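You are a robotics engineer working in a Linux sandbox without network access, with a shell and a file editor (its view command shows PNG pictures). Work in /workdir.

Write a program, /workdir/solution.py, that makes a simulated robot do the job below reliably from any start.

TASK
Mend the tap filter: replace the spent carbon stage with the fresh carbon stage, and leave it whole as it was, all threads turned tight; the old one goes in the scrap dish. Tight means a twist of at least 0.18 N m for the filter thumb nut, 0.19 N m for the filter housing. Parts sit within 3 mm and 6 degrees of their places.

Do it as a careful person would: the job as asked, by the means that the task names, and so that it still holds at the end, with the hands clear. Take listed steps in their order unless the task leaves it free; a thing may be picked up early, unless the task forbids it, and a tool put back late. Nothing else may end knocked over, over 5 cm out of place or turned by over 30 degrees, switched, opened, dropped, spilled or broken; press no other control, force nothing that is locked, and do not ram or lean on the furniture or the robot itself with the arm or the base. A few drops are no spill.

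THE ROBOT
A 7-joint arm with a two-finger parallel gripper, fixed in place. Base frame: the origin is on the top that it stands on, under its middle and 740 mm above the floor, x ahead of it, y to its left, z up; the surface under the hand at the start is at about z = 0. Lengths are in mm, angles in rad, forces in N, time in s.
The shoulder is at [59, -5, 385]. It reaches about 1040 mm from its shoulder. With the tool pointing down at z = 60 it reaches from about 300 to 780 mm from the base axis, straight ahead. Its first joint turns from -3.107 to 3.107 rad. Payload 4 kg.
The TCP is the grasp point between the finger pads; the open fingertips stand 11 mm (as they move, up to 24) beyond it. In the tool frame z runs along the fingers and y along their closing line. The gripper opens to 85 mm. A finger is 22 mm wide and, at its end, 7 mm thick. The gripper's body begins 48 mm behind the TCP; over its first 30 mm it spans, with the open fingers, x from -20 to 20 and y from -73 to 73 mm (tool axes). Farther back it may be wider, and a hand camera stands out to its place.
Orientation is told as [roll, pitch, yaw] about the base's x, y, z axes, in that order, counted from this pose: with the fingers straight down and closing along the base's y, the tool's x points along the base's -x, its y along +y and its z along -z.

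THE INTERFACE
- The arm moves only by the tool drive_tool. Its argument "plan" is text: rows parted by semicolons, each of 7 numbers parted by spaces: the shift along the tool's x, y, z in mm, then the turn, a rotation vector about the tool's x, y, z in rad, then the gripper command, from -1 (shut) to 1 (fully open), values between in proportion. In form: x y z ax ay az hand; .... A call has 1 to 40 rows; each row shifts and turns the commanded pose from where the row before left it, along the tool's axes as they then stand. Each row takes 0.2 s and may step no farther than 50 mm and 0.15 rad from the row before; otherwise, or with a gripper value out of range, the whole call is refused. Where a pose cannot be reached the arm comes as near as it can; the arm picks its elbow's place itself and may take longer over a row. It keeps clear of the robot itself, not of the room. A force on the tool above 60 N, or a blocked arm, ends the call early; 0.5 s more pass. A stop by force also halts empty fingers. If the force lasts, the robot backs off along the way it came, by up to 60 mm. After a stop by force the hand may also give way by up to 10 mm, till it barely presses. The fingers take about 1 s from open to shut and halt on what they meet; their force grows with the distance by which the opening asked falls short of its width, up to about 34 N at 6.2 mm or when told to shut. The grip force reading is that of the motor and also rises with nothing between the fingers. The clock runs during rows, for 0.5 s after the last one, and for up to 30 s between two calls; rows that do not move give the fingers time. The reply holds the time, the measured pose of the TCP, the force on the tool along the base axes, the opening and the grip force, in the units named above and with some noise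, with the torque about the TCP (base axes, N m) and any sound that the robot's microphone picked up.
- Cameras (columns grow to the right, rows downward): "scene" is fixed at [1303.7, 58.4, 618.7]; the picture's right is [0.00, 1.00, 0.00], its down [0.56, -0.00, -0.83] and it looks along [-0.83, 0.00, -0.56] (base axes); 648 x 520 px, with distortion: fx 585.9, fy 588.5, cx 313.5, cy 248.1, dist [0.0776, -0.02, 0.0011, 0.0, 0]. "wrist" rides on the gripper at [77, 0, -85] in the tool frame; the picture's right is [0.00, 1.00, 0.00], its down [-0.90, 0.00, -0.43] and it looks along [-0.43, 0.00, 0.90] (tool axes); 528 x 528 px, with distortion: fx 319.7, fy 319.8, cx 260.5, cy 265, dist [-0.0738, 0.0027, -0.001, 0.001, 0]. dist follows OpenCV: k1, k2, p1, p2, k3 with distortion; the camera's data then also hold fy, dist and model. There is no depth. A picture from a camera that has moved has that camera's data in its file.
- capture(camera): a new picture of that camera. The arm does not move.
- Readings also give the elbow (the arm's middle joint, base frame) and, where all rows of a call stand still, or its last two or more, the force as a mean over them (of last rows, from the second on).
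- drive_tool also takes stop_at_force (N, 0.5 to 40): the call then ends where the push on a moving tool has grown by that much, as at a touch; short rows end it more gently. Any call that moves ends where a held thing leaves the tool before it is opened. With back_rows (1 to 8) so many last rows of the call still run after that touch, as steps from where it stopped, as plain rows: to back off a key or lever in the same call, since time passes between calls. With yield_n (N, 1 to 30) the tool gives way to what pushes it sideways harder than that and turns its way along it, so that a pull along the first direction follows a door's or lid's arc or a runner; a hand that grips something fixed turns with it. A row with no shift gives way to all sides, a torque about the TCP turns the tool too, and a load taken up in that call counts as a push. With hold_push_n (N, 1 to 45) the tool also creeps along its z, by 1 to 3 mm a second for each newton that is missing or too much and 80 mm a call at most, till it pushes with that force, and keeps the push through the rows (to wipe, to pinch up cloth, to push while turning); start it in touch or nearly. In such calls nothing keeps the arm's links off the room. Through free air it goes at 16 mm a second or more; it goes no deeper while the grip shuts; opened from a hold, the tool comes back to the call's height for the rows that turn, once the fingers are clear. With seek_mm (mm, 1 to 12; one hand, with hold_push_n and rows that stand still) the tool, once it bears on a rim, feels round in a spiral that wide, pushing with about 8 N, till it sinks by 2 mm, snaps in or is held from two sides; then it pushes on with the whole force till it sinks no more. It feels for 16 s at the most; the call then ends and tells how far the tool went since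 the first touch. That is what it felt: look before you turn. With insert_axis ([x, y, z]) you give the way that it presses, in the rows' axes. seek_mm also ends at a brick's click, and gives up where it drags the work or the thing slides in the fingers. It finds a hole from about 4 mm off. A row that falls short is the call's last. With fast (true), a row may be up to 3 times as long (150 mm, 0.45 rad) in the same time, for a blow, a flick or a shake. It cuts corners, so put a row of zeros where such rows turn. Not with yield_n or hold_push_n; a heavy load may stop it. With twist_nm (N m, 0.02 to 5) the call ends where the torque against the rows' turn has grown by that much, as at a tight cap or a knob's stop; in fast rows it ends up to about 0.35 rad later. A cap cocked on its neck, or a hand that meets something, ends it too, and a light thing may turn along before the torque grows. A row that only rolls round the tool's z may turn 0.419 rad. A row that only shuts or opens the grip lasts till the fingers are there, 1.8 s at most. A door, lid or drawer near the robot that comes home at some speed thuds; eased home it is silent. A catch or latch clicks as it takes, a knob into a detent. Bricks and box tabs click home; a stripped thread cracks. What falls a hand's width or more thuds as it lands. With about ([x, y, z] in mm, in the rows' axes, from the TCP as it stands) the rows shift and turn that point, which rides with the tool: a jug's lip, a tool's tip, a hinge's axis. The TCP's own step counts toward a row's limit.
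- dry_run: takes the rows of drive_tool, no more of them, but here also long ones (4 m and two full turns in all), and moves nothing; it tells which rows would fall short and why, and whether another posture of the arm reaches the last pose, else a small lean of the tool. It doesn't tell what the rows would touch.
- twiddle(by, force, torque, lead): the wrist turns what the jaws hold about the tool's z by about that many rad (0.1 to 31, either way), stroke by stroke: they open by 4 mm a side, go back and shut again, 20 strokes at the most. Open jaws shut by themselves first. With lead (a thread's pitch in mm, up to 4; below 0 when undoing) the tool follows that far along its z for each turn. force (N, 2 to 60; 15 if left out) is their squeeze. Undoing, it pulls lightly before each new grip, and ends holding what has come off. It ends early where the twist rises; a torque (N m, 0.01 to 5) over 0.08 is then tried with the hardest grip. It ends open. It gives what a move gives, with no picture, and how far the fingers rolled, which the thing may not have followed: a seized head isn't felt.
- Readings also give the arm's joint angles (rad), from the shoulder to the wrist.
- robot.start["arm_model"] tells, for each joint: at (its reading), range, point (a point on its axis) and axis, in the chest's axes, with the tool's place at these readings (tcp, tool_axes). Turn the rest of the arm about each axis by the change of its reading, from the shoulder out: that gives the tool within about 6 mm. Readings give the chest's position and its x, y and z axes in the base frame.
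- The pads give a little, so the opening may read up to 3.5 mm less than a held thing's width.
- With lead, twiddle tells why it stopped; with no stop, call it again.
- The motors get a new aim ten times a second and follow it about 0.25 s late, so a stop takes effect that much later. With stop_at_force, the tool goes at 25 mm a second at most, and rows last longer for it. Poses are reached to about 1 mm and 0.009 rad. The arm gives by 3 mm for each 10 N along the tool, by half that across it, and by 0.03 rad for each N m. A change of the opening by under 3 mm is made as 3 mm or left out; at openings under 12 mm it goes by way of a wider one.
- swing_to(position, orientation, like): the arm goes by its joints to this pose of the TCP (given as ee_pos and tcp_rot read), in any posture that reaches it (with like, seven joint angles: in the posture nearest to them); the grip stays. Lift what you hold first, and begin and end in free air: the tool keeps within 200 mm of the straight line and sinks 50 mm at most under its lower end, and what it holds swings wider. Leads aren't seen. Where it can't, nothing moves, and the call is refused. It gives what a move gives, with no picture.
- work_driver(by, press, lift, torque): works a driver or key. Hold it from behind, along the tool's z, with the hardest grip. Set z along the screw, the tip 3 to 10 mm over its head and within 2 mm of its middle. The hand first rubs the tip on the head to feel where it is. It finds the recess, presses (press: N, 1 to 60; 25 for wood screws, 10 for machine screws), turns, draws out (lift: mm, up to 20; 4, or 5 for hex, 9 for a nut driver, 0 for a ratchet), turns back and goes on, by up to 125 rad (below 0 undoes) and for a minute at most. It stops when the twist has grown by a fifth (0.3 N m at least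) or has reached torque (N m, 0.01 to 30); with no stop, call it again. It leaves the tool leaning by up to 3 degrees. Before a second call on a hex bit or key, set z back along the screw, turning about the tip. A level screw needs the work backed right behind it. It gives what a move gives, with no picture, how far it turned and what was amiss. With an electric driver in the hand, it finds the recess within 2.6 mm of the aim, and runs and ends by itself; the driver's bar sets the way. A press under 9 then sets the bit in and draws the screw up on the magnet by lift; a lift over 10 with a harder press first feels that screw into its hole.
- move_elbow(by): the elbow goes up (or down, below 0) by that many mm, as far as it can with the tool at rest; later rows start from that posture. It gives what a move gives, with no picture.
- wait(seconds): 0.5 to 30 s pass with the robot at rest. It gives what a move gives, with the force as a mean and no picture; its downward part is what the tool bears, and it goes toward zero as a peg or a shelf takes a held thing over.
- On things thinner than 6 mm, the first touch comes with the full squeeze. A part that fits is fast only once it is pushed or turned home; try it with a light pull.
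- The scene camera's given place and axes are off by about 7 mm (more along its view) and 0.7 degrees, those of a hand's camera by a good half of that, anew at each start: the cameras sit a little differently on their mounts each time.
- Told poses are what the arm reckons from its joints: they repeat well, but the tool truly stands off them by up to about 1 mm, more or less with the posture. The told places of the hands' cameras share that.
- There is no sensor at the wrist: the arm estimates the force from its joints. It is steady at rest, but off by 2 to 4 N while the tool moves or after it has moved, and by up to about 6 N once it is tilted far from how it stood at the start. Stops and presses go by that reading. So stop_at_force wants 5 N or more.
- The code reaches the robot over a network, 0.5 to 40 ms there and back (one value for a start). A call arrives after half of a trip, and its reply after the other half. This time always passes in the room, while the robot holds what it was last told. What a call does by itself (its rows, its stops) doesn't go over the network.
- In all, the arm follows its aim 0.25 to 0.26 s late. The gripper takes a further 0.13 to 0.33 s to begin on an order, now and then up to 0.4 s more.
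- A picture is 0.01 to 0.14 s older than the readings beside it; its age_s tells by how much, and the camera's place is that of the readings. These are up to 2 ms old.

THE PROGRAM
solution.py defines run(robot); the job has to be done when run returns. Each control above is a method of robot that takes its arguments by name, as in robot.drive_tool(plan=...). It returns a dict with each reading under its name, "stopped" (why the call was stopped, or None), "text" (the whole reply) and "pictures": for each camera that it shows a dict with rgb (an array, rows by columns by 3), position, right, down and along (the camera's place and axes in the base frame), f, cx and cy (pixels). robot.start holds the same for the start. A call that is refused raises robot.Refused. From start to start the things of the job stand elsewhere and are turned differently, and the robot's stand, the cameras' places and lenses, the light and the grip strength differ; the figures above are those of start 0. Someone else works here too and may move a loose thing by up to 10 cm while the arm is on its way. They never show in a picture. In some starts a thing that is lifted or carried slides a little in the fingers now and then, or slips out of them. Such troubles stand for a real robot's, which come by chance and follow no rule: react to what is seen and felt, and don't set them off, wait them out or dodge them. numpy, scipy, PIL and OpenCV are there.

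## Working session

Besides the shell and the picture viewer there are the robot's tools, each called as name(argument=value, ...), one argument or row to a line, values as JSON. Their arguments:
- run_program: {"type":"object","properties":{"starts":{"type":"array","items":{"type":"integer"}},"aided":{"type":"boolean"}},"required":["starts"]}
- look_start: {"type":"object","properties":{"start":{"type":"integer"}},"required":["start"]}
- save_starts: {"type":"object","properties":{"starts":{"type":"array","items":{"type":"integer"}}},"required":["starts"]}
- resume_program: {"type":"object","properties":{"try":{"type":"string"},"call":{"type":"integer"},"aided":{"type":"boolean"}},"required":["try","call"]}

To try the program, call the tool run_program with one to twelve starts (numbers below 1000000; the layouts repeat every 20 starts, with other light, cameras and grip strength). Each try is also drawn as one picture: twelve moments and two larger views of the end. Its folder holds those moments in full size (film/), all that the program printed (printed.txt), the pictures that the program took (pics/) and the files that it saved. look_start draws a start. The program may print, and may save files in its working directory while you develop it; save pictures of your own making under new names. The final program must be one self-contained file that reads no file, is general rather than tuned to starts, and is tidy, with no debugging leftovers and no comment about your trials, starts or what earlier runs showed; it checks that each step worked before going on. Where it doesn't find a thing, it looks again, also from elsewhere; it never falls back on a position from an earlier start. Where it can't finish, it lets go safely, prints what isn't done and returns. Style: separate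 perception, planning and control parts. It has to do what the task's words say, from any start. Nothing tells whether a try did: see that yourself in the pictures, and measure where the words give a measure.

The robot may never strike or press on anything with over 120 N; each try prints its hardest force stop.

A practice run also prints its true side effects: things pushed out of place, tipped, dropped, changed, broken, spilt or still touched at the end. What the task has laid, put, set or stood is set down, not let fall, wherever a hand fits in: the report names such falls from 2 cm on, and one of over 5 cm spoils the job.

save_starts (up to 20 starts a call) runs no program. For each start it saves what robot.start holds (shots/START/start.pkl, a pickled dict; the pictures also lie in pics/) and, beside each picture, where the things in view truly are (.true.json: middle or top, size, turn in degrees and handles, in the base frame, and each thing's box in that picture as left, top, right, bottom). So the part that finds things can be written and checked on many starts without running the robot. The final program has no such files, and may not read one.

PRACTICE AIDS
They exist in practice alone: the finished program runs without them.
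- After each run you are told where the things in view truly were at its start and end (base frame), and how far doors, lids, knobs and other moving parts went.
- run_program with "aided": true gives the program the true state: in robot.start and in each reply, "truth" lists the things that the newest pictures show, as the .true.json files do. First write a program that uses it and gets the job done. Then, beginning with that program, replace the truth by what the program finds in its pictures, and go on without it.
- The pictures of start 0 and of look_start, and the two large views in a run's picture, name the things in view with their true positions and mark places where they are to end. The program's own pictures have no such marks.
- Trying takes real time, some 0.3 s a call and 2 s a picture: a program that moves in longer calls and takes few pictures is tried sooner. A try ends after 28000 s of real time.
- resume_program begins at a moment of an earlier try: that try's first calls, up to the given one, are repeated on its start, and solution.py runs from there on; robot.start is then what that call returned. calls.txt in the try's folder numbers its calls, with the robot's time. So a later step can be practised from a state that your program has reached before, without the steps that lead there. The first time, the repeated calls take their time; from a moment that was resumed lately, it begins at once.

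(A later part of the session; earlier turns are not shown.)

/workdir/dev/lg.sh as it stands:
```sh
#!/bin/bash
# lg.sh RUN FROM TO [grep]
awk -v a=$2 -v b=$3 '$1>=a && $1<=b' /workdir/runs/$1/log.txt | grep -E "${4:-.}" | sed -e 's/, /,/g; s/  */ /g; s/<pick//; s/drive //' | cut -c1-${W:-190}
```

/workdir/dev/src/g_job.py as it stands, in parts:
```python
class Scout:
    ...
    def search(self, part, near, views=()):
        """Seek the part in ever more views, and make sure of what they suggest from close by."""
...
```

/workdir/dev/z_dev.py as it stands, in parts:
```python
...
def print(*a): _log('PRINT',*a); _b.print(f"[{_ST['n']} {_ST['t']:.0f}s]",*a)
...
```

```bash
cd /workdir && grep -n "wind" runs/016_start1/log.txt | head -3 | cut -c1-80; W=200 dev/lg.sh 016_start1 385 450 | grep -v PIC | cut -c1-170 | head -90
```

```text
547: 440  632.0 twidd wind<tighten<put_on_rod p [445.5, 213.1, 126.8] r [0.011, 
548: 441  634.9 drive screw<wind<tighten p [445.4, 213.0, 127.1] r [-0.005, -0.0
549: 441  634.9   wind (14.661, False)
 385 504.1 wait rest<from_hand<take p [496.0,343.6,26.6] r [-0.004,0.003,-2.356] F [-0.7,-1.4,0.2] tq 0.07 g 66.8 j [-0.2,-0.1] 
 387 506.2 set_fingers<shut_fingers<take p [495.9,343.6,26.6] r [-0.004,0.003,-2.356] F [-0.7,-1.4,0.3] tq 0.06 g 47.6 j [-0.2,-0.1] 
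 388 507.2 wait rest<is_holding<shut_fingers p [495.9,343.6,26.6] r [-0.004,0.003,-2.356] F [-0.7,-1.4,0.4] tq 0.06 g 47.6 j [-0.2,-0.1] 
 389 508.2 wait rest<from_hand<shut_fingers p [495.9,343.6,26.6] r [-0.004,0.003,-2.356] F [-0.7,-1.4,0.3] tq 0.07 g 47.6 j [-0.2,-0.1] 
 390 508.2 take [-0.3,-0.0,26.6] ax [0.003,-0.004,-1.0]
 391 510.2 move<travel<hover_over_rod p [496.0,342.6,165.0] r [-0.004,0.003,-2.356] F [-2.4,-1.2,-2.1] tq -0.18 g 47.6 j [-0.2,-0.0] 
 392 512.5 move<travel<hover_over_rod p [443.9,199.7,164.7] r [-0.009,0.003,2.88] F [-1.6,0.1,-0.4] tq -0.03 g 47.2 j [0.0,-0.7] 
 393 513.2 move<travel<hover_over_rod p [442.8,199.7,146.3] r [-0.007,0.002,2.883] F [-1.4,-1.5,0.2] tq -0.01 g 47.2 j [0.0,-0.7] 
 394 514.3 wait rest<from_hand<hover_over_rod p [443.2,200.2,146.4] r [-0.007,0.004,2.883] F [-1.0,-0.7,-0.3] tq -0.09 g 47.2 j [0.0,-0.7] 
 395 514.3 fit_held sediment stage slid=False 0.71 [-0.3,-0.0,26.6] ax [0.003,-0.004,-1.0] was [-0.3,-0.0,26.6] T [443.0,200.0,132.0] tilt 0 yaw 71.0 TH [-0.2,0.4,26.4]
 395 514.3 track_foot 0.90 [443.4,200.6,0.0] T [443.0,201.0,36.0] 66.0
 396 515.0 move<slide_down_rod<put_on_rod p [443.1,200.2,146.4] r [-0.007,0.004,2.883] F [-0.7,-0.4,-0.5] tq -0.09 g 47.2 j [0.0,-0.7] 
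 397 517.4 feel<lower_onto<slide_down_rod p [444.3,200.6,110.3] r [-0.007,0.002,2.883] F [-2.2,-0.3,0.1] tq -0.04 g 47.2 j [0.0,-0.7] {'stop_at_force': 7.0}
 398 519.7 feel<lower_onto<slide_down_rod p [444.3,200.5,98.4] r [-0.007,0.002,2.883] F [-1.2,0.3,0.0] tq -0.05 g 47.2 j [0.0,-0.7] {'stop_at_force': 6.0} stopped in row 
 398 519.7 lower_onto True goal [443.6,200.4,98.6] at [444.3,200.5,98.4]
 399 520.8 set_fingers<release<put_on_rod p [444.3,200.5,98.3] r [-0.007,0.002,2.883] F [-1.1,0.2,-0.4] tq -0.04 g 61.2 j [0.0,-0.7] 
 400 522.3 move<release<put_on_rod p [444.4,201.3,148.6] r [-0.007,0.004,2.883] F [-0.7,-0.2,-1.2] tq -0.25 g 61.2 j [0.0,-0.7] 
 401 523.3 wait rest<from_hand<release p [444.0,201.1,148.1] r [-0.007,0.002,2.883] F [-0.8,-0.2,-1.2] tq -0.25 g 61.2 j [0.0,-0.7] 
 402 523.3 track_foot 0.92 [443.3,200.7,0.0] T [443.0,201.0,36.0] 66.0
 402 523.3 track sediment stage True (0.92,0.92) [444.4,200.7,72.0] ax [0.0,0.0,1.0] T [444.0,201.0,84.0] tilt 0 yaw 71.0
 403 524.6 set_fingers<hover_over<take p [444.2,200.8,148.4] r [-0.002,0.005,2.882] F [-0.5,-0.1,-0.7] tq -0.2 g 50.0 j [0.1,-0.7] 
 404 525.4 move<travel<hover_over p [444.0,200.7,159.2] r [-0.002,0.005,2.882] F [-0.9,-0.2,-0.9] tq -0.25 g 50.0 j [0.1,-0.7] 
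 405 527.7 move<travel<hover_over p [433.7,54.9,159.4] r [0.002,0.002,-2.356] F [-1.3,0.2,-0.6] tq 0.04 g 50.0 j [-0.3,0.4] 
 406 528.8 move<travel<hover_over p [433.9,55.3,74.4] r [0.0,-0.002,-2.358] F [-1.2,-1.4,-0.4] tq 0.02 g 50.0 j [-0.1,0.3] 
 407 529.8 wait rest<from_hand<hover_over p [434.4,55.3,75.1] r [0.002,0.0,-2.358] F [-0.4,-0.9,-0.2] tq 0.0 g 50.0 j [-0.1,0.3] 
 408 529.8 track thumb nut True (0.78,0.78) [435.1,54.6,0.0] ax [0.0,0.0,1.0] T [435.0,55.0,8.0] tilt 0 yaw 136.0
 409 530.6 move<hover_over<take p [435.6,54.6,75.0] r [0.002,0.0,-2.358] F [-0.8,-1.6,0.0] tq 0.02 g 50.0 j [-0.1,0.3] 
 410 533.3 feel<take p [435.6,54.8,25.7] r [0.002,0.0,-2.358] F [-1.2,-0.9,-0.3] tq -0.03 g 50.0 j [-0.1,0.3] {'stop_at_force': 9.0}
 411 534.3 wait rest<from_hand<take p [435.7,54.8,26.1] r [0.002,0.0,-2.358] F [-1.2,-0.9,-0.4] tq -0.03 g 50.0 j [-0.1,0.3] 
 413 535.9 set_fingers<shut_fingers<take p [435.3,54.8,26.1] r [0.002,0.0,-2.358] F [-0.8,-1.3,0.0] tq -0.07 g 30.8 j [-0.1,0.3] 
 414 536.9 wait rest<is_holding<shut_fingers p [435.2,54.8,26.1] r [0.002,0.0,-2.358] F [-0.6,-1.3,0.7] tq -0.08 g 30.8 j [-0.1,0.3] 
 415 537.9 wait rest<from_hand<shut_fingers p [435.2,54.8,26.1] r [0.002,0.0,-2.358] F [-0.7,-1.3,0.7] tq -0.08 g 30.8 j [-0.1,0.3] 
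 416 537.9 take [-0.6,-0.2,26.1] ax [0.0,0.002,-1.0]
 417 539.9 move<travel<hover_over_rod p [435.6,55.5,166.2] r [0.0,-0.002,-2.358] F [-1.0,0.3,-1.6] tq -0.25 g 30.8 j [-0.3,0.4] 
 418 543.6 move<travel<hover_over_rod p [442.9,201.2,164.6] r [0.002,0.0,-0.523] F [0.1,-1.2,-0.1] tq -0.16 g 30.8 j [-0.7,1.5] 
 419 544.4 move<travel<hover_over_rod p [442.9,200.8,146.1] r [0.004,-0.002,-0.525] F [-1.2,-1.8,-0.2] tq -0.1 g 30.8 j [-0.7,1.5] 
 420 545.4 wait rest<from_hand<hover_over_rod p [443.0,200.6,146.6] r [0.004,-0.002,-0.525] F [-1.3,-1.8,-0.3] tq -0.1 g 30.8 j [-0.7,1.5] 
 421 545.4 fit_held thumb nut slid=False 0.59 [-0.6,-0.2,26.1] ax [0.0,0.002,-1.0] was [-0.6,-0.2,26.1] T [443.0,200.0,128.0] tilt 1 yaw -119.0 TH [-0.2,-0.6,26.1]
 421 545.4 track_foot 0.89 [443.8,200.3,0.0] T [443.0,201.0,36.0] 66.0
 422 546.2 move<slide_down_rod<put_on_rod p [443.9,200.6,146.5] r [0.004,0.0,-0.525] F [-1.2,-1.5,-0.1] tq -0.11 g 30.8 j [-0.7,1.5] 
 423 547.1 feel<lower_onto<slide_down_rod p [443.3,200.2,141.1] r [0.002,0.0,-0.525] F [-2.7,0.4,-0.8] tq -0.06 g 30.8 j [-0.7,1.5] {'stop_at_force': 7.0}
 424 549.0 feel<lower_onto<slide_down_rod p [443.6,201.3,132.9] r [0.004,0.0,-0.525] F [-0.9,-0.5,2.2] tq 0.03 g 30.8 j [-0.7,1.4] {'stop_at_force': 6.0} stopped in row 7
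 424 549.0 lower_onto False goal [443.4,200.7,129.6] at [443.6,201.3,132.9]
 425 550.2 feel<lower_onto<slide_down_rod p [443.8,201.3,133.0] r [0.005,-0.002,-0.525] F [-1.4,-0.3,-1.5] tq -0.09 g 30.8 j [-0.7,1.4] {'stop_at_force': 6.0} stopped in 
 425 550.2 lower_onto False goal [443.6,201.3,129.6] at [443.8,201.3,133.0]
 426 551.1 move<put_on_rod<<module> p [443.8,200.4,145.7] r [0.004,-0.002,-0.525] F [-0.8,-2.5,-0.7] tq -0.24 g 30.8 j [-0.7,1.5] 
 427 551.8 move<travel<hover_over_rod p [443.1,200.4,163.5] r [0.004,-0.002,-0.525] F [-0.5,-0.7,-1.0] tq -0.26 g 30.8 j [-0.7,1.5] 
 428 552.5 move<travel<hover_over_rod p [442.8,200.5,146.3] r [-0.002,0.005,-0.525] F [-2.4,-0.3,-0.6] tq -0.16 g 30.8 j [-0.7,1.5] 
 429 553.5 wait rest<from_hand<hover_over_rod p [442.9,200.5,146.2] r [0.0,0.005,-0.525] F [-2.7,-0.4,-0.9] tq -0.17 g 30.8 j [-0.7,1.5] 
 430 553.5 fit_held thumb nut slid=False 0.57 [-0.6,-0.2,26.1] ax [0.0,0.002,-1.0] was [-0.6,-0.2,26.1] T [443.0,200.0,128.0] tilt 0 yaw -119.0 TH [-0.5,-0.4,25.7]
 430 553.5 track_foot 0.87 [443.7,200.2,0.0] T [443.0,201.0,36.0] 66.0
 431 554.4 move<slide_down_rod<put_on_rod p [442.9,200.5,146.2] r [0.0,0.005,-0.525] F [-2.7,-0.4,-0.9] tq -0.17 g 30.8 j [-0.7,1.5] 
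 432 555.3 feel<lower_onto<slide_down_rod p [443.1,200.5,141.0] r [0.004,0.0,-0.527] F [-1.6,0.5,1.0] tq -0.14 g 30.8 j [-0.7,1.5] {'stop_at_force': 7.0}
 433 557.3 feel<lower_onto<slide_down_rod p [443.1,200.9,132.2] r [0.004,-0.002,-0.527] F [-1.0,-0.2,0.5] tq -0.06 g 30.8 j [-0.7,1.4] {'stop_at_force': 6.0} stopped in r
 433 557.3 lower_onto False goal [443.3,200.6,129.6] at [443.1,200.9,132.2]
 434 558.8 feel<lower_onto<slide_down_rod p [442.7,201.1,129.0] r [0.004,0.0,-0.527] F [0.0,-0.3,1.3] tq -0.15 g 30.8 j [-0.7,1.4] {'stop_at_force': 6.0} stopped in row 5
 434 558.8 lower_onto True goal [443.1,200.9,129.6] at [442.7,201.1,129.0]
 435 559.7 rise<thread_takes<put_on_rod p [442.7,201.1,129.0] r [0.005,0.0,-0.527] F [-0.8,0.4,5.0] tq -0.16 g 30.8 j [-0.7,1.4] 
 436 565.8 screw<thread_takes<put_on_rod p [443.8,200.2,128.0] r [0.0,-0.002,1.93] F [-3.8,1.7,4.9] tq -0.09 g 31.2 j [0.3,-1.3] 
 437 566.7 rise<thread_takes<put_on_rod p [443.8,200.1,128.0] r [0.0,-0.002,1.93] F [-1.5,3.2,-2.6] tq -0.09 g 31.2 j [0.3,-1.3] 
 438 567.7 rise<comes_free<thread_takes p [443.2,198.1,128.5] r [0.007,0.007,1.923] F [-0.1,-2.7,-15.4] tq -0.16 g 31.2 j [0.3,-1.3] 
 439 568.6 rise<comes_free<thread_takes p [443.7,198.4,128.4] r [0.007,0.005,1.925] F [-3.8,-4.1,-5.6] tq -0.09 g 31.2 j [0.3,-1.3] 
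 439 568.6 comes_free False
 440 632.0 twidd wind<tighten<put_on_rod p [445.5,213.1,126.8] r [0.011,0.014,-0.171] F [-1.9,-0.9,-1.2] tq -0.25 g 46.0 j [0.9,-3.0] {'by': 31.0,'force': 22.0,'torque': 
 441 634.9 screw<wind<tighten p [445.4,213.0,127.1] r [-0.005,-0.014,2.814] F [-1.0,-0.4,-1.7] tq -0.15 g 46.0 j [-0.1,-1.0] 
 441 634.9 wind (14.661,False)
 442 635.6 set_fingers<regrip<tighten p [445.3,212.8,127.2] r [-0.005,-0.014,2.812] F [-1.0,-0.5,-1.8] tq -0.15 g 46.0 j [-0.1,-1.0] 
 443 636.8 screw<regrip<tighten p [445.0,212.2,127.3] r [-0.012,-0.005,-2.63] F [-0.9,-0.8,0.2] tq -0.11 g 46.0 j [-0.4,-0.3] 
 444 637.8 wait rest<from_hand<regrip p [445.2,213.3,127.0] r [-0.012,-0.003,-2.635] F [-0.8,-0.9,-0.1] tq -0.09 g 46.0 j [-0.4,-0.4] 
 445 637.8 track_foot 0.30 [443.7,200.2,0.0] T [445.0,213.0,36.0] 48.0
 446 638.6 move<travel<look_down_on p [445.4,213.6,159.9] r [-0.015,-0.005,-2.634] F [-1.8,-0.2,-0.7] tq -0.09 g 46.0 j [-0.4,-0.3] 
 447 640.1 move<travel<look_down_on p [443.8,200.3,301.2] r [0.002,0.0,-2.658] F [-2.4,-0.1,-1.1] tq -0.24 g 46.0 j [-0.5,-0.2] 
 448 640.8 move<travel<look_down_on p [443.6,200.3,300.3] r [0.002,-0.002,-2.658] F [-0.3,-0.7,-0.6] tq -0.19 g 46.0 j [-0.5,-0.2] 
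 449 641.8 wait rest<from_hand<look_down_on p [443.6,200.3,300.3] r [0.002,-0.002,-2.658] F [-0.4,-0.8,-0.6] tq -0.19 g 46.0 j [-0.5,-0.2] 
```

```bash
cd /workdir && grep -nE "wind \(|bears_twist (T|F)|PRINT|track thumb|track_foot" runs/016_start1/log.txt | awk -F: '$1>545' | cut -d: -f2- | sed -e 's/, /,/g; s/  */ /g; s/ax \[0.0,0.0,1.0\]//' | cut -c1-130 | head -70; grep -E "bears_twist<" runs/016_start1/log.txt | awk '{for(i=1;i<=NF;i++) if($i=="tq") printf "%s:%s ", $1, $(i+1)}'
```

```text
 441 634.9 wind (14.661,False)
 445 637.8 track_foot 0.30 [443.7,200.2,0.0] T [445.0,213.0,36.0] 48.0
 460 661.7 track thumb nut False (0.78,0.78) [445.6,212.6,99.0]  T [445.0,213.0,107.0] tilt 0 yaw -99.0
 460 661.7 PRINT Thumb nut: it is not seen on its thread.
 467 668.6 track_foot 0.83 [446.0,213.0,0.0] T [445.0,213.0,36.0] 48.0
 467 668.6 track thumb nut True (0.73,0.73) [445.8,212.8,99.9]  T [445.0,213.0,107.0] tilt 0 yaw -99.0
 485 690.8 track_foot 0.77 [446.2,213.2,0.0] T [446.0,213.0,36.0] 48.0
 485 690.8 track thumb nut True (0.5,0.5) [445.7,213.0,100.7]  T [445.0,213.0,108.0] tilt 0 yaw 71.0
 497 707.6 track_foot 0.78 [446.1,213.2,0.0] T [446.0,213.0,36.0] 48.0
 497 707.6 track thumb nut True (0.61,0.61) [446.1,213.2,100.7]  T [445.0,213.0,109.0] tilt 0 yaw -94.0
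 509 725.1 track_foot 0.78 [446.0,213.2,0.0] T [446.0,213.0,36.0] 48.0
 509 725.1 track thumb nut True (0.5,0.5) [445.9,213.1,101.3]  T [446.0,213.0,109.0] tilt 0 yaw 99.0
 521 741.1 track_foot 0.79 [446.0,213.1,0.0] T [446.0,213.0,36.0] 48.0
 521 741.1 track thumb nut True (0.6,0.6) [446.1,213.2,102.2]  T [446.0,213.0,110.0] tilt 0 yaw -66.0
 533 757.1 track_foot 0.78 [446.3,213.3,0.0] T [446.0,213.0,36.0] 48.0
 533 757.1 track thumb nut True (0.56,0.56) [445.8,213.1,103.3]  T [446.0,213.0,111.0] tilt 0 yaw 128.0
 544 769.6 track_foot 0.91 [446.3,212.7,0.0] T [446.0,213.0,36.0] 48.0
 554 849.1 wind (14.486,False)
 558 851.9 track_foot 0.83 [446.0,210.9,0.0] T [446.0,211.0,36.0] 46.0
 558 851.9 track thumb nut True (0.65,0.65) [445.9,211.1,99.0]  T [446.0,211.0,107.0] tilt 0 yaw 32.0
 563 922.6 wind (16.232,False)
 567 925.4 track_foot 0.83 [446.2,211.0,0.0] T [446.0,211.0,36.0] 46.0
 567 925.4 track thumb nut True (0.54,0.54) [446.3,210.9,96.8]  T [446.0,211.0,104.0] tilt 0 yaw 180.0
 572 950.1 wind (3.159,True)
 576 952.8 track_foot 0.85 [446.0,211.0,0.0] T [446.0,211.0,36.0] 46.0
 576 952.8 track thumb nut True (0.61,0.61) [446.1,210.9,96.2]  T [446.0,211.0,103.0] tilt 0 yaw -47.0
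 587 963.0 bears_twist False
 589 986.0 wind (1.885,True)
 593 988.4 track_foot 0.86 [444.4,208.5,0.0] T [444.0,209.0,36.0] 5.0
 593 988.4 track thumb nut True (0.59,0.59) [444.4,208.5,96.1]  T [444.0,209.0,103.0] tilt 0 yaw -91.0
 604 997.8 bears_twist False
 606 1029.6 wind (3.543,True)
 610 1032.0 track_foot 0.88 [443.4,209.0,0.0] T [443.0,209.0,36.0] -15.0
 610 1032.0 track thumb nut True (0.56,0.56) [443.5,208.9,96.2]  T [443.0,209.0,103.0] tilt 0 yaw -114.0
 621 1042.1 bears_twist False
 623 1056.0 wind (0.035,True)
 627 1058.4 track_foot 0.88 [443.8,209.4,0.0] T [444.0,209.0,36.0] -16.0
 627 1058.4 track thumb nut True (0.56,0.56) [443.8,209.3,96.3]  T [443.0,210.0,103.0] tilt 0 yaw -115.0
 638 1068.2 bears_twist False
 640 1081.9 wind (0.035,True)
 644 1084.3 track_foot 0.85 [444.1,209.6,0.0] T [444.0,210.0,36.0] -15.0
 644 1084.3 track thumb nut True (0.57,0.57) [444.2,209.5,96.1]  T [444.0,210.0,103.0] tilt 0 yaw -114.0
 655 1094.8 bears_twist False
 657 1108.1 wind (0.035,True)
 661 1110.5 track_foot 0.83 [444.7,209.5,0.0] T [444.0,210.0,36.0] -15.0
 661 1110.5 track thumb nut True (0.59,0.59) [444.7,209.4,96.0]  T [444.0,210.0,103.0] tilt 0 yaw -113.0
 672 1120.6 bears_twist False
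 672 1120.6 PRINT Thumb nut: it does not turn tight.
 679 1129.6 track_foot 0.79 [444.9,209.7,0.0] T [444.0,210.0,36.0] -15.0
 679 1129.6 track thumb nut True (0.67,0.67) [444.7,209.5,96.0]  T [444.0,210.0,103.0] tilt 0 yaw -114.0
 696 1149.7 PRINT Thumb nut: it has slid in the fingers.
 762 1237.4 PRINT Thumb nut: the thumb nut is nowhere to be seen.
 827 1313.1 PRINT Thumb nut: the thumb nut is nowhere to be seen.
 945 1443.9 PRINT Thumb nut: the thumb nut is nowhere to be seen.
1027 1537.5 PRINT Thumb nut: the thumb nut is nowhere to be seen.
1029 1540.1 PRINT Stopped: too many mishaps with the thumb nut.
1029 1540.1 PRINT Not done: screw the thumb nut tight; screw the housing tight; take the hand away.
580:0.13 581:-0.03 582:0.05 583:0.07 584:-0.02 585:-0.23 586:-0.05 587:-0.16 597:0.2 598:0.13 599:0.33 600:0.31 601:0.16 602:0.1 603:0.18 604:0.11 614:0.16 615:0.18 616:0.22 617:0.1 618:-0.25 619:0.21 620:0.03 621:0.05 631:0.19 632:0.32 633:0.28 634:0.28 635:0.19 636:0.08 637:-0.07 638:0.03 648:-0.13 649:0.15 650:0.12 651:0.05 652:0.01 653:0.08 654:0.1 655:0.11 665:0.17 666:-0.01 667:0.2 668:0.23 669:0.11 670:0.1 671:0.03 672:-0.11 
```

```bash
cd /workdir && W=150 dev/lg.sh 016_start1 572 604 | grep -v PIC | sed 's/<tighten//; s/<put_on_rod//'; echo; W=150 dev/lg.sh 016_start0 421 432 | grep -v PIC | sed 's/<tighten//; s/<put_on_rod//'; ls runs/016_start1 | head -20
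```

```text
 572 950.1 screw<wind p [446.3,210.7,121.2] r [0.005,0.0,2.984] F [-1.0,-0.2,-0.9] tq -0.09 g 46.0 j [-0.2,-0.9] 
 572 950.1 wind (3.159,True)
 573 950.8 set_fingers<regrip p [445.9,210.9,121.2] r [0.005,0.0,2.979] F [-0.8,-0.4,-0.4] tq -0.09 g 46.0 j [-0.2,-0.9] 
 574 951.8 screw<regrip p [446.7,211.1,121.3] r [0.0,0.002,-2.637] F [-1.1,0.6,0.0] tq -0.2 g 46.0 j [-0.4,-0.4] 
 575 952.8 wait rest<from_hand<regrip p [445.6,211.2,121.4] r [0.0,0.002,-2.639] F [-0.9,0.3,0.1] tq -0.16 g 46.0 j [-0.4,-0.4] 
 576 952.8 track_foot 0.85 [446.0,211.0,0.0] T [446.0,211.0,36.0] 46.0
 576 952.8 track thumb nut True (0.61,0.61) [446.1,210.9,96.2] ax [0.0,0.0,1.0] T [446.0,211.0,103.0] tilt 0 yaw -47.0
 577 953.6 move<regrip p [445.6,211.2,121.4] r [0.0,0.002,-2.639] F [-0.9,0.2,0.3] tq -0.16 g 46.0 j [-0.4,-0.4] 
 578 955.4 set_fingers<regrip p [445.7,210.9,121.4] r [0.0,0.002,-2.639] F [-1.0,0.5,0.4] tq -0.39 g 32.0 j [-0.4,-0.4] 
 579 956.5 wait rest<is_holding<regrip p [445.7,210.9,121.4] r [0.0,0.002,-2.639] F [-1.1,0.7,0.5] tq -0.2 g 32.0 j [-0.4,-0.4] 
 580 957.2 screw<bears_twist p [445.6,210.9,121.2] r [-0.002,0.0,-2.671] F [-1.7,-1.1,0.2] tq 0.13 g 32.0 j [-0.3,-0.4] 
 581 957.9 screw<bears_twist p [445.6,210.9,121.1] r [-0.002,0.0,-2.709] F [-1.4,-0.7,-0.3] tq -0.03 g 32.0 j [-0.3,-0.4] 
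 582 958.6 screw<bears_twist p [445.5,210.8,120.9] r [-0.004,0.0,-2.747] F [-0.4,-0.1,0.2] tq 0.05 g 31.6 j [-0.3,-0.5] 
 583 959.3 screw<bears_twist p [445.7,210.9,120.6] r [0.003,-0.005,-2.796] F [-3.3,-0.8,0.5] tq 0.07 g 31.6 j [-0.3,-0.5] 
 584 960.0 screw<bears_twist p [446.1,211.1,120.6] r [0.002,-0.003,-2.833] F [-3.6,-0.5,0.2] tq -0.02 g 31.2 j [-0.3,-0.5] 
 585 961.5 screw<bears_twist p [446.3,211.1,120.9] r [-0.002,-0.002,-2.875] F [0.5,-0.1,-0.4] tq -0.23 g 31.2 j [-0.3,-0.6] 
 586 962.2 screw<bears_twist p [445.8,210.7,120.9] r [-0.002,0.0,-2.911] F [1.3,-1.9,0.0] tq -0.05 g 30.8 j [-0.3,-0.6] 
 587 963.0 screw<bears_twist p [445.4,210.6,120.7] r [-0.002,-0.002,-2.948] F [-0.9,-3.0,-0.3] tq -0.16 g 30.8 j [-0.3,-0.6] 
 587 963.0 bears_twist False
 588 984.5 twidd wind p [443.6,209.8,119.7] r [0.0,0.004,2.07] F [-1.4,0.3,-0.4] tq -0.05 g 46.8 j [0.1,-1.4] {'by': 31.0,'force': 
 589 986.0 screw<wind p [444.2,209.1,120.1] r [0.007,0.0,-2.766] F [-2.1,0.2,-1.5] tq -0.12 g 46.8 j [-0.2,-0.4] 
 589 986.0 wind (1.885,True)
 590 986.7 set_fingers<regrip p [443.9,209.3,119.9] r [0.005,-0.001,-2.773] F [-2.0,0.7,-1.7] tq -0.1 g 46.8 j [-0.2,-0.4] 
 591 987.4 screw<regrip p [444.0,208.9,120.1] r [0.007,0.0,-2.641] F [-1.4,0.3,-0.2] tq -0.22 g 46.8 j [-0.3,-0.3] 
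 592 988.4 wait rest<from_hand<regrip p [443.9,209.0,120.1] r [0.007,0.0,-2.641] F [-1.6,0.7,-0.1] tq -0.23 g 46.8 j [-0.3,-0.3] 
 593 988.4 track_foot 0.86 [444.4,208.5,0.0] T [444.0,209.0,36.0] 5.0
 593 988.4 track thumb nut True (0.59,0.59) [444.4,208.5,96.1] ax [0.0,0.0,1.0] T [444.0,209.0,103.0] tilt 0 yaw -91.0
 594 989.2 move<regrip p [445.2,208.1,120.9] r [-0.002,0.003,-2.649] F [-1.8,-0.2,-0.2] tq -0.27 g 46.8 j [-0.3,-0.3] 
 595 991.1 set_fingers<regrip p [444.8,208.8,121.2] r [-0.003,0.004,-2.648] F [-2.5,1.3,-0.1] tq -0.14 g 30.8 j [-0.3,-0.3] 
 596 992.1 wait rest<is_holding<regrip p [444.8,208.8,121.1] r [-0.005,0.004,-2.648] F [-3.0,2.4,-0.1] tq -0.05 g 30.8 j [-0.3,-0.3] 
 597 992.8 screw<bears_twist p [444.6,208.7,121.1] r [-0.002,0.002,-2.667] F [-2.4,2.7,-0.9] tq 0.2 g 31.2 j [-0.3,-0.3] 
 598 993.5 screw<bears_twist p [445.0,208.3,121.0] r [-0.004,0.004,-2.715] F [-1.7,2.3,0.7] tq 0.13 g 31.2 j [-0.3,-0.4] 
 599 994.2 screw<bears_twist p [444.7,208.3,121.0] r [-0.004,0.003,-2.747] F [-0.8,0.0,-0.1] tq 0.33 g 31.2 j [-0.3,-0.4] 
 600 994.9 screw<bears_twist p [444.8,208.5,120.8] r [0.002,0.002,-2.789] F [-1.5,-0.4,0.2] tq 0.31 g 31.6 j [-0.2,-0.4] 
 601 995.6 screw<bears_twist p [444.7,208.4,120.6] r [0.0,0.002,-2.831] F [-1.0,-0.4,0.1] tq 0.16 g 31.6 j [-0.2,-0.5] 
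 602 996.3 screw<bears_twist p [444.6,208.4,120.5] r [-0.002,0.002,-2.874] F [-1.5,0.7,-0.5] tq 0.1 g 31.6 j [-0.2,-0.5] 
 603 997.1 screw<bears_twist p [444.6,208.1,120.4] r [-0.002,0.002,-2.913] F [-1.7,-0.1,0.0] tq 0.18 g 32.0 j [-0.2,-0.5] 
 604 997.8 screw<bears_twist p [444.3,208.0,120.4] r [-0.002,0.0,-2.955] F [-2.2,-0.6,0.0] tq 0.11 g 32.0 j [-0.2,-0.5] 
 604 997.8 bears_twist False

 421 709.9 screw<wind p [494.3,160.4,121.1] r [-0.009,-0.007,-2.695] F [-0.7,0.0,-0.8] tq 0.0 g 46.8 j [-0.2,-0.1] 
 421 709.9 wind (4.346,True)
 422 710.6 set_fingers<regrip p [494.4,160.0,121.2] r [-0.009,-0.007,-2.7] F [-1.0,0.2,-0.4] tq 0.05 g 46.8 j [-0.2,-0.1] 
 423 711.3 screw<regrip p [494.5,159.7,121.1] r [-0.009,-0.007,-2.791] F [-0.7,-1.2,-0.5] tq -0.06 g 46.8 j [-0.2,-0.2] 
 424 712.3 wait rest<from_hand<regrip p [494.5,159.7,121.0] r [-0.009,-0.007,-2.789] F [-0.7,-1.2,-0.5] tq -0.04 g 46.8 j [-0.2,-0.2] 
 425 712.3 track_foot 0.88 [494.5,159.8,0.0] T [495.0,160.0,36.0] -49.0
 425 712.3 track thumb nut True (0.55,0.55) [494.5,159.9,96.6] ax [0.0,0.0,1.0] T [494.0,160.0,103.0] tilt 0 yaw -95.0
 426 713.1 move<regrip p [494.5,159.5,122.1] r [0.004,-0.002,-2.789] F [-0.9,-0.8,-1.0] tq 0.08 g 46.8 j [-0.2,-0.2] 
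 427 714.5 set_fingers<regrip p [494.4,159.7,122.2] r [0.003,-0.001,-2.788] F [-0.9,-0.8,-0.9] tq 0.35 g 31.3 j [-0.2,-0.2] 
 428 715.5 wait rest<is_holding<regrip p [494.4,159.7,122.1] r [0.005,-0.001,-2.786] F [-1.2,-0.5,-0.9] tq 0.15 g 31.3 j [-0.2,-0.2] 
 429 716.2 screw<bears_twist p [494.3,159.7,122.1] r [0.002,-0.002,-2.824] F [-0.4,-0.6,-0.4] tq 0.37 g 31.3 j [-0.2,-0.2] 
 430 716.9 screw<bears_twist p [494.3,159.7,122.0] r [0.002,-0.001,-2.864] F [-1.6,-0.1,0.7] tq 0.39 g 31.3 j [-0.2,-0.3] 
 431 717.6 screw<bears_twist p [494.3,159.7,122.0] r [0.004,-0.001,-2.899] F [-0.3,0.4,0.4] tq 0.34 g 31.3 j [-0.2,-0.3] 
 432 718.4 screw<bears_twist p [494.3,159.8,121.9] r [0.004,-0.002,-2.941] F [-1.4,-0.8,1.2] tq 0.27 g 31.3 j [-0.2,-0.3] 
 432 718.4 bears_twist True
calls.txt
film
film.png
fixture.json
log.json
log.txt
map.png
mount.json
pics
printed.txt
solution.py
```

```bash
cd /workdir && cat > dev/t20.py <<'EOF'
import re,sys,numpy as np
for s in (0,9,10,11,1,2):
    L=open(f'runs/016_start{s}/log.txt').read().split('\n')
    out=[];free=[]
    for l in L:
        m=re.search(r'^\s*(\d+)\s+\S+ (\w+) (\S+) p \[(.*?)\] .* F \[(.*?)\] tq (\S+)',l)
        if not m: continue
        n=int(m[1]); F=eval('['+m[5]+']'); p=eval('['+m[4]+']')
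        if n<260 and 'unscrew' in m[3] and 'regrip' not in m[3]:
            k={'rise<unscrew':'r','screw<unscr':'S','rise<comes_':'c'}.get(m[3][:11],m[3][0] if not m[3].startswith('rise<uns') else 'r')
            out.append(f"{k}{F[2]:.0f}"+('!' if 'stopped' in l else ''))
        if 'travel' in m[3] or 'rest<from_hand<hover' in m[3] or 'from_hand<take' in m[3]: free.append(F+[float(m[6])])
    free=np.array(free); print(s,'free mean',free.mean(0).round(2),'sd',free.std(0).round(2),'min',free.min(0),'max',free.max(0)); print('  ',' '.join(out[:64]))
EOF
python3 dev/t20.py; head -c 600 runs/016_start1/calls.txt
```

```text
0 free mean [-0.27 -0.56 -0.32  0.02] sd [0.64 0.58 0.6  0.07] min [-1.9  -2.2  -2.   -0.16] max [1.2  1.1  1.6  0.15]
   S3 r-5 S-6 c-12 c-7 r2 r-6 S-9 c-15 c-10 r-2 r-6 S-6 c-15 c-8 r-1 r-6 S-2 c-2 S0 r-6 S-5 c-9 c-5 r-0 r-4 S-5 c-9 c-5 r1 r-5 S-6 c-10 c-5 r-0 r-7 S-7 c-13 c-8 r1 r-7 S-4 c-8 c-3 r-0 r-7 S-6 c-10 c-6 r0 r-4 S-4 c-13 c-5 r1 r-6 S-5 c-11 c-5 r-0 r-8 S-6 c-12 c-7
9 free mean [ 0.39  0.12  0.28 -0.06] sd [0.71 0.65 0.91 0.1 ] min [-1.1  -0.9  -2.   -0.32] max [1.9  1.7  2.8  0.15]
   S2 r-3 S-1! r-7 c-11 c-8 r-1 r-5 S-7 c-12 c-7 r-2 r-5 S-7 c-12 c-7 r-2 r-4 S-8 c-12 c-8 r-5 r-7 S-1 c-1 S1 r-4 S-5 c-10 c-7 r1 r-5 S-4 c-10 c-7 r-0 r-6 S-7 c-12 c-8 r-0 r-7 S-6 c-11 c-6 r1 r-3 S-5 c-10 c-6 r0 r-4 S-4 c-8 c-5 r1 r-3 S-5 c-11 c-8 r-1 r-5 S-7 c-10
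10 free mean [-0.72 -0.65  0.07  0.06] sd [0.67 0.51 0.68 0.08] min [-2.3  -1.9  -1.8  -0.14] max [1.   0.6  1.5  0.32]
   S1 r-5 S-6 c-14 c-7 r-1 r-6 S-6 c-11 c-6 r-1 r-6 S-6 c-12 c-6 r-1 r-4 S0 c-1 S-0 r-6 S-6 c-10 c-6 r2 r-6 S-3 c-11 c-4 r2 r-8 S-8 c-13 c-6 r-0 r-6 S-6 c-12 c-6 r-0 r-4 S-5 c-9 c-5 r1 r-9 S-6 c-11 c-7 r0 r-7 S-6 c-10 c-6 r1 r-6 S-4 c-8 c-4 r0 r-5 S-3 c-7 c-3
11 free mean [-0.35  1.84 -1.41 -0.09] sd [0.87 0.82 1.04 0.08] min [-2.4   0.   -4.6  -0.22] max [1.6 3.9 0.7 0.1]
   S2 r-5 S-6 c-10 c-8 r2 r-6 S-8 c-12 c-9 r-4 r-6 S-8 c-12 c-9 r-5 r-6 S-2 c-2 S-3 r-10 S-8 c-11 c-9 r-1 r-6 S-6 c-11 c-7 r0 r-4 S-4 c-8 c-5 r-0 r-7 S-8 c-13 c-10 r-3 r-8 S-5 c-10 c-6 r1 r-4 S-3 c-10 c-6 r-1 r-5 S-6 c-11 c-9 r-2 r-7 S-4 c-11 c-6 r-1 r-6 S-7 c-12 c-9
1 free mean [-1.12 -0.34 -0.89 -0.13] sd [0.74 0.76 2.7  0.08] min [ -4.9   -2.7  -20.    -0.29] max [0.8  1.2  2.1  0.14]
   S-0 r-6 S-8 c-16 c-8 r-3 r-8 S-11 c-16 c-11 r-2 r-10 S-9 c-16 c-11 r-2 r-6 S-2 c-2 S-1 r-5 S-4 c-11 c-5 r-0 r-9 S-8 c-16 c-10 r-1 r-9 S-8 c-12 c-7 r2 r-9 S-7 c-13 c-8 r-1 r-6 S-8 c-15 c-9 r-2 r-10 S-8 c-11 c-8 r-1 r-7 S-8 c-14 c-9 r-2 r-6 S-4 c-11 c-5 r0 r-6 S-7 c-12 c-7
2 free mean [-0.18  0.01 -0.89 -0.02] sd [0.55 0.49 0.64 0.06] min [-1.3  -1.2  -3.   -0.17] max [1.1  1.1  0.3  0.11]
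   S-1 r-6 S-7 c-11 c-7 r-3 r-8 S-9 c-16 c-11 r-4 r-7 S-7 c-16 c-9 r-2 r-6 S-1 c-2 S-0 r-6 S-8 c-14 c-8 r0 r-8 S-6 c-10 c-5 r1 r-9 S-8 c-13 c-8 r-2 r-5 S-5 c-12 c-7 r2 r-6 S-6 c-12 c-5 r-1 r-7 S-4 c-13 c-5 r2 r-10 S-8 c-12 c-8 r-2 r-8 S-7 c-14 c-8 r-1 r-6 S-3 c-10 c-3
1 1.2 s drive_tool
2 1.9 s drive_tool
3 4.0 s swing_to
4 4.0 s capture
5 5.2 s drive_tool
6 6.3 s wait
7 6.3 s capture
8 7.3 s drive_tool
9 8.3 s wait
10 8.3 s capture
11 12.2 s drive_tool
12 13.2 s wait
13 13.3 s capture
14 17.2 s drive_tool
15 18.2 s wait
16 18.2 s capture
17 19.7 s drive_tool
18 20.7 s wait
19 20.7 s capture
20 24.7 s drive_tool
21 25.7 s wait
22 25.7 s capture
23 29.6 s drive_tool
24 30.6 s wait
25 30.6 s capture
26 31.4 s capture
27 33.8 s drive_tool
28 34.5 s drive_tool
29 35.5 s wait
30 35.6 s capture
31 36.1 s capture
32 38.2 s drive_tool
33 38.9 s drive_tool
34 39.9 s
```

```bash
cd /workdir && for s in 1 0 10; do grep -B1 -E " twidd " runs/016_start$s/log.txt | grep -v '^--' | sed -e 's/, /,/g; s/  */ /g' | grep -oE "^ ?[0-9]+ [0-9.]+ [a-z]+|p \[[^]]*\]|j \[[^]]*\]" | paste -sd' ' | sed 's/ \([0-9]* [0-9.]* \(twidd\)\)/ -> \1/g; s/\] *\([0-9]\)/]\n\1/g' ; done; for s in 0 9 10 11 2; do grep -E "track_foot" runs/016_start$s/log.txt | awk '{printf "%s ", $NF}' | tr ' ' '\n' | uniq | paste -sd' '; done
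```

```text
 439 568.6 comes  -> 440 632.0 twidd p [445.5,213.1,126.8] j [0.9,-3.0]
552 782.9 comes  -> 553 846.5 twidd p [446.0,211.3,123.4] j [0.8,-2.8]
561 855.0 wait p [445.8,210.9,123.7] j [-0.3,-0.3]  -> 562 919.9 twidd p [446.3,211.1,121.2] j [0.8,-2.9]
570 929.1 wait p [446.1,211.2,121.8] j [-0.3,-0.3]  -> 571 947.5 twidd p [446.1,211.2,121.1] j [0.6,-2.8]
587 963.0 bears  -> 588 984.5 twidd p [443.6,209.8,119.7] j [0.1,-1.4]
604 997.8 bears  -> 605 1028.4 twidd p [444.3,208.5,120.2] j [0.0,-0.9]
621 1042.1 bears  -> 622 1055.0 twidd p [444.1,209.4,119.7] j [-0.1,-0.5]
638 1068.2 bears  -> 639 1081.0 twidd p [443.4,209.6,119.7] j [-0.1,-0.5]
655 1094.8 bears  -> 656 1107.2 twidd p [443.5,209.4,119.6] j [-0.1,-0.5]
 401 531.1 comes  -> 402 595.3 twidd p [495.1,160.0,125.5] j [0.9,-2.9]
410 604.0 wait p [494.1,159.6,125.8] j [-0.3,-0.3]  -> 411 670.0 twidd p [494.5,159.9,122.2] j [0.8,-2.9]
419 679.1 wait p [494.2,159.6,122.1] j [-0.3,-0.3]  -> 420 708.9 twidd p [494.4,160.0,120.9] j [-0.1,-0.5]
501 804.4 comes  -> 502 860.9 twidd p [488.1,157.0,150.7] j [0.2,-0.9]
 438 576.5 comes  -> 439 640.5 twidd p [402.5,285.7,124.8] j [0.9,-3.0]
447 649.9 wait p [402.7,285.0,125.1] j [-0.3,-0.3]  -> 448 715.7 twidd p [403.3,285.6,121.7] j [0.8,-2.9]
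456 725.0 wait p [402.7,285.3,122.3] j [-0.3,-0.3]  -> 457 743.0 twidd p [402.8,285.2,120.8] j [0.4,-2.1]
499 797.5 comes  -> 500 853.3 twidd p [403.2,285.0,149.8] j [0.2,-1.0]
-48.0 -49.0
141.0 144.0 142.0 140.0
60.0 57.0 56.0 55.0
-179.0 180.0 178.0
4.0 3.0 2.0 -1.0
```

```bash
cd /workdir && W=215 dev/lg.sh 016_start0 455 500 "fit_held|take |track|lower_onto (T|F)|PRINT|comes_free (T|F)" | sed 's/ax \[0.0,0.0,1.0\]//'; echo; W=215 dev/lg.sh 016_start10 355 385 "fit_held|take |track|lower_onto (T|F)|PRINT|candid|left" | sed 's/ax \[0.0,0.0,1.0\]//'; echo;  W=215 dev/lg.sh 016_start1 328 360 "fit_held|take |track|lower_onto (T|F)|PRINT|candid|left" | sed 's/ax \[0.0,0.0,1.0\]//'
```

```text
 457 748.4 lower_onto False goal [494.0,159.1,154.8] at [494.8,158.9,160.8]
 458 749.6 lower_onto False goal [494.8,158.9,154.8] at [494.8,158.9,160.8]
 463 754.5 fit_held housing slid=True 0.75 [-0.2,0.1,130.4] ax [0.009,-0.002,-1.0] was [1.4,0.2,124.8] T [492.0,158.0,172.0] tilt 2 yaw -4.0 TH [-0.3,-0.6,130.6]
 463 754.5 PRINT Housing: it has slid in the fingers.
 469 763.4 fit_held housing slid=False 0.81 [-0.2,0.1,130.4] ax [0.009,-0.002,-1.0] was [-0.2,0.1,130.4] T [559.0,-27.0,84.0] tilt 1 yaw -79.0 TH [-0.6,-0.6,130.6]
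 471 767.1 lower_onto True goal [559.0,-28.2,130.3] at [558.9,-27.8,130.8]
 475 770.8 track housing True (0.9,0.9) [558.6,-27.1,0.0]  T [558.0,-27.0,59.0] tilt 0 yaw -79.0
 476 772.0 set_fingers<hover_over<take p [558.9,-27.6,180.9] r [-0.002,0.007,-3.141] F [-0.8,-0.6,-0.3] tq 0.02 g 55.2 j [-0.1,-0.0] 
 480 774.5 track housing True (0.89,0.89) [558.5,-27.5,0.0]  T [558.0,-27.0,59.0] tilt 0 yaw -79.0
 481 775.3 move<hover_over<take p [558.5,-27.7,175.0] r [-0.002,-0.001,3.142] F [0.1,-1.0,-0.7] tq -0.13 g 55.2 j [-0.1,-0.0] 
 483 779.0 wait rest<from_hand<take p [558.6,-27.5,125.2] r [0.007,-0.002,-3.142] F [-1.3,-0.4,0.3] tq -0.05 g 55.2 j [-0.1,-0.1] 
 485 780.4 set_fingers<shut_fingers<take p [558.6,-27.5,125.2] r [0.009,-0.002,-3.142] F [-1.3,-0.4,0.4] tq -0.03 g 35.3 j [-0.1,-0.1] 
 488 782.5 take [-0.1,-0.9,125.2] ax [-0.002,0.009,-1.0]
 493 789.0 fit_held housing slid=False 0.85 [-0.1,-0.9,125.2] ax [-0.002,0.009,-1.0] was [-0.1,-0.9,125.2] T [494.0,159.0,178.0] tilt 0 yaw -4.0 TH [-0.4,-1.5,125.6]
 493 789.0 track_foot 0.96 [488.0,157.0,0.0] T [488.0,158.0,36.0] -49.0
 496 796.4 lower_onto True goal [487.9,157.4,155.2] at [488.0,157.8,155.7]

 355 479.5 wait rest<from_hand<take p [532.2,364.9,25.5] r [0.003,-0.002,-2.616] F [-1.3,-0.2,0.1] tq 0.06 g 66.4 j [0.3,0.2] 
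 357 481.6 set_fingers<shut_fingers<take p [532.2,364.9,25.6] r [0.003,-0.002,-2.616] F [-1.3,-0.2,0.2] tq 0.03 g 48.1 j [0.3,0.2] 
 360 483.7 take [-0.0,0.1,25.6] ax [-0.002,0.003,-1.0]
 361 485.3 move<travel<hover_over_rod p [531.7,364.5,107.3] r [0.002,0.002,-2.616] F [-0.3,-1.1,1.2] tq 0.06 g 14.8 j [0.4,0.1] stopped in row 5: the held thing left the tool; the commanded pose is now the measured 
 361 485.3 PRINT Sediment stage: stopped in row 5: the held thing left the tool; the commanded pose is now the measured one.
 368 493.1 candidates sediment stage 0.86 [533.6,363.3,0.0] ; 0.53 [543.9,355.1,23.0] ax [-0.813,0.583,-0.0]; 0.51 [523.8,367.9,23.0] ax [0.875,-0.484,-0.0] T [534.0,364.0,12.0] tilt 0 yaw 76.0
 372 497.2 candidates sediment stage 0.93 [533.6,363.6,0.0] ; 0.44 [547.7,363.7,23.0] ax [-0.999,-0.036,0.0]; 0.43 [529.5,353.4,23.0] ax [0.415,0.91,-0.0] T [534.0,364.0,12.0] tilt 0 yaw 76.0
 373 499.4 set_fingers<hover_over<take p [533.1,364.0,192.6] r [0.0,-0.004,-2.622] F [-0.5,-0.7,0.5] tq 0.15 g 66.4 j [0.4,0.1] 
 377 502.7 track sediment stage False (0.0,0.0) [533.6,363.6,0.0]  T [479.0,431.0,12.0] tilt 0 yaw 77.0
 382 507.2 candidates sediment stage 0.92 [478.5,431.2,0.0] ; 0.47 [490.6,435.0,23.0] ax [-0.91,-0.415,0.0]; 0.45 [468.0,426.3,23.0] ax [0.891,0.454,0.0] T [479.0,431.0,12.0] tilt 0 yaw 77.0

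 328 433.9 set_fingers<shut_fingers<take p [588.8,288.0,25.7] r [0.0,0.0,-2.361] F [-1.7,0.6,-0.3] tq 0.04 g 47.2 j [0.8,0.8] 
 331 435.9 take [-0.0,-0.1,25.7] ax [0.0,0.0,-1.0]
 336 442.0 fit_held fresh carbon stage slid=True 0.97 [0.1,-0.0,40.6] ax [0.008,-0.0,-1.0] was [-0.0,-0.1,25.7] T [443.0,201.0,116.0] tilt 1 yaw -46.0 TH [0.1,0.3,41.2]
 336 442.0 PRINT Fresh carbon stage: it has slid in the fingers.
 342 449.9 fit_held fresh carbon stage slid=False 0.96 [0.1,-0.0,40.6] ax [0.008,-0.0,-1.0] was [0.1,-0.0,40.6] T [580.0,260.0,37.0] tilt 1 yaw -1.0 TH [-0.4,-0.1,40.6]
 344 453.6 lower_onto True goal [579.6,259.8,40.6] at [580.6,260.2,41.2]
 348 457.4 track fresh carbon stage True (0.99,0.99) [579.5,260.5,0.0]  T [579.0,260.0,12.0] tilt 0 yaw -1.0
 349 458.8 set_fingers<hover_over<take p [580.0,259.9,91.0] r [0.002,0.007,-2.625] F [-1.3,-2.0,-1.7] tq -0.3 g 66.8 j [0.9,0.7] 
 353 461.9 track fresh carbon stage True (0.99,0.99) [579.3,260.5,0.0]  T [579.0,260.0,12.0] tilt 0 yaw -1.0
 354 462.6 move<hover_over<take p [578.8,260.4,76.3] r [-0.002,-0.003,-2.875] F [-2.2,-1.1,1.2] tq -0.06 g 66.8 j [0.9,0.4] 
 356 466.4 wait rest<from_hand<take p [578.8,260.7,25.3] r [-0.002,-0.002,-2.881] F [-1.4,-1.4,0.1] tq -0.08 g 66.8 j [0.9,0.5] 
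 358 468.4 set_fingers<shut_fingers<take p [579.3,261.0,25.3] r [0.002,0.005,-2.882] F [-1.0,-1.7,-0.7] tq -0.11 g 48.0 j [0.9,0.5] 
```

```bash
cd /workdir && W=170 dev/lg.sh 016_start0 445 468 | grep -v PIC | sed 's/ax \[0.0,0.0,1.0\]//; s/<put_on_rod//; s/j \[.*\]//'
```

```text
 446 732.7 set_fingers<shut_fingers<take p [419.7,-23.0,124.8] r [-0.002,-0.005,3.14] F [-0.6,-0.9,0.2] tq 0.05 g 35.3  
 447 733.7 wait rest<is_holding<shut_fingers p [419.8,-23.0,124.8] r [-0.002,-0.005,3.14] F [-0.6,-0.9,0.6] tq 0.04 g 35.3  
 448 734.7 wait rest<from_hand<shut_fingers p [419.8,-23.0,124.8] r [-0.002,-0.005,3.14] F [-0.6,-0.9,0.6] tq 0.04 g 35.3  
 449 734.7 take [1.4,0.2,124.8] ax [-0.005,-0.002,-1.0]
 450 736.8 move<travel<hover_over_rod p [419.9,-22.7,263.4] r [-0.002,-0.005,3.14] F [0.2,-1.0,-1.0] tq 0.02 g 35.3  
 451 739.5 move<travel<hover_over_rod p [493.8,159.8,261.8] r [-0.003,-0.009,-1.834] F [-0.8,-0.5,-0.3] tq -0.07 g 35.3  
 452 740.2 move<travel<hover_over_rod p [494.2,159.7,244.1] r [-0.006,-0.006,-1.832] F [0.8,-0.6,-1.1] tq 0.06 g 35.3  
 453 741.2 wait rest<from_hand<hover_over_rod p [494.1,159.6,244.5] r [-0.006,-0.006,-1.834] F [0.9,-0.5,-1.1] tq 0.05 g 35.3  
 454 741.2 fit_held housing slid=False 0.84 [1.4,0.2,124.8] ax [-0.005,-0.002,-1.0] was [1.4,0.2,124.8] T [494.0,160.0,178.0] tilt 0 yaw -4.0 TH [1.1,0.5,125.0]
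 454 741.2 track_foot 0.93 [494.2,159.9,0.0] T [495.0,160.0,36.0] -49.0
 455 742.0 move<slide_down_rod p [494.1,159.5,244.4] r [-0.006,-0.006,-1.834] F [0.9,-0.5,-1.1] tq 0.04 g 35.3  
 456 746.6 feel<lower_onto<slide_down_rod p [493.4,159.0,165.9] r [0.002,-0.006,-1.834] F [0.2,-0.9,0.1] tq 0.23 g 35.3  {'stop_at_force': 7.0}
 457 748.4 feel<lower_onto<slide_down_rod p [494.8,158.9,160.8] r [0.002,-0.004,-1.834] F [-0.3,-1.6,-0.4] tq 0.17 g 35.3  {'stop_at_force': 6.0} stopped in r
 457 748.4 lower_onto False goal [494.0,159.1,154.8] at [494.8,158.9,160.8]
 458 749.6 feel<lower_onto<slide_down_rod p [494.8,158.9,160.8] r [0.002,-0.004,-1.834] F [0.1,-1.5,-0.3] tq 0.19 g 35.3  {'stop_at_force': 6.0} stopped in ro
 458 749.6 lower_onto False goal [494.8,158.9,154.8] at [494.8,158.9,160.8]
 459 752.0 move<<module> p [494.2,159.2,245.0] r [0.004,-0.004,-1.834] F [1.3,0.1,-0.7] tq 0.0 g 35.3  
 460 752.7 move<travel<hover_over_rod p [494.5,159.4,262.8] r [0.004,-0.004,-1.834] F [-1.2,-0.4,-0.9] tq 0.0 g 35.3  
 461 753.4 move<travel<hover_over_rod p [493.8,158.9,243.6] r [-0.007,-0.007,-1.834] F [-1.1,-0.9,-0.8] tq 0.05 g 35.3  
 462 754.5 wait rest<from_hand<hover_over_rod p [493.8,158.8,244.1] r [-0.007,-0.007,-1.834] F [-0.9,-0.9,-0.6] tq 0.05 g 35.3  
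 463 754.5 fit_held housing slid=True 0.75 [-0.2,0.1,130.4] ax [0.009,-0.002,-1.0] was [1.4,0.2,124.8] T [492.0,158.0,172.0] tilt 2 yaw -4.0 TH [-0.3,-0.6,130.6]
 463 754.5 PRINT Housing: it has slid in the fingers.
 464 756.5 wait rest<is_holding<let_go p [493.8,158.8,244.1] r [-0.007,-0.007,-1.834] F [-0.9,-0.9,-0.6] tq 0.06 g 35.3  
 465 757.6 move<travel<put_aside p [493.4,158.7,268.7] r [-0.005,-0.007,-1.834] F [0.0,-0.2,-2.0] tq -0.1 g 35.3  
 466 760.5 move<travel<put_aside p [559.4,-28.2,269.5] r [-0.002,0.007,3.14] F [-1.0,-0.3,0.0] tq 0.08 g 35.3  
 467 762.4 move<travel<put_aside p [558.5,-28.0,155.6] r [-0.002,0.007,-3.141] F [-1.2,0.3,-0.1] tq -0.01 g 35.3  
 468 763.4 wait rest<from_hand<put_aside p [558.7,-27.9,156.1] r [-0.002,0.007,-3.141] F [-1.2,0.3,-0.2] tq -0.01 g 35.3  
```

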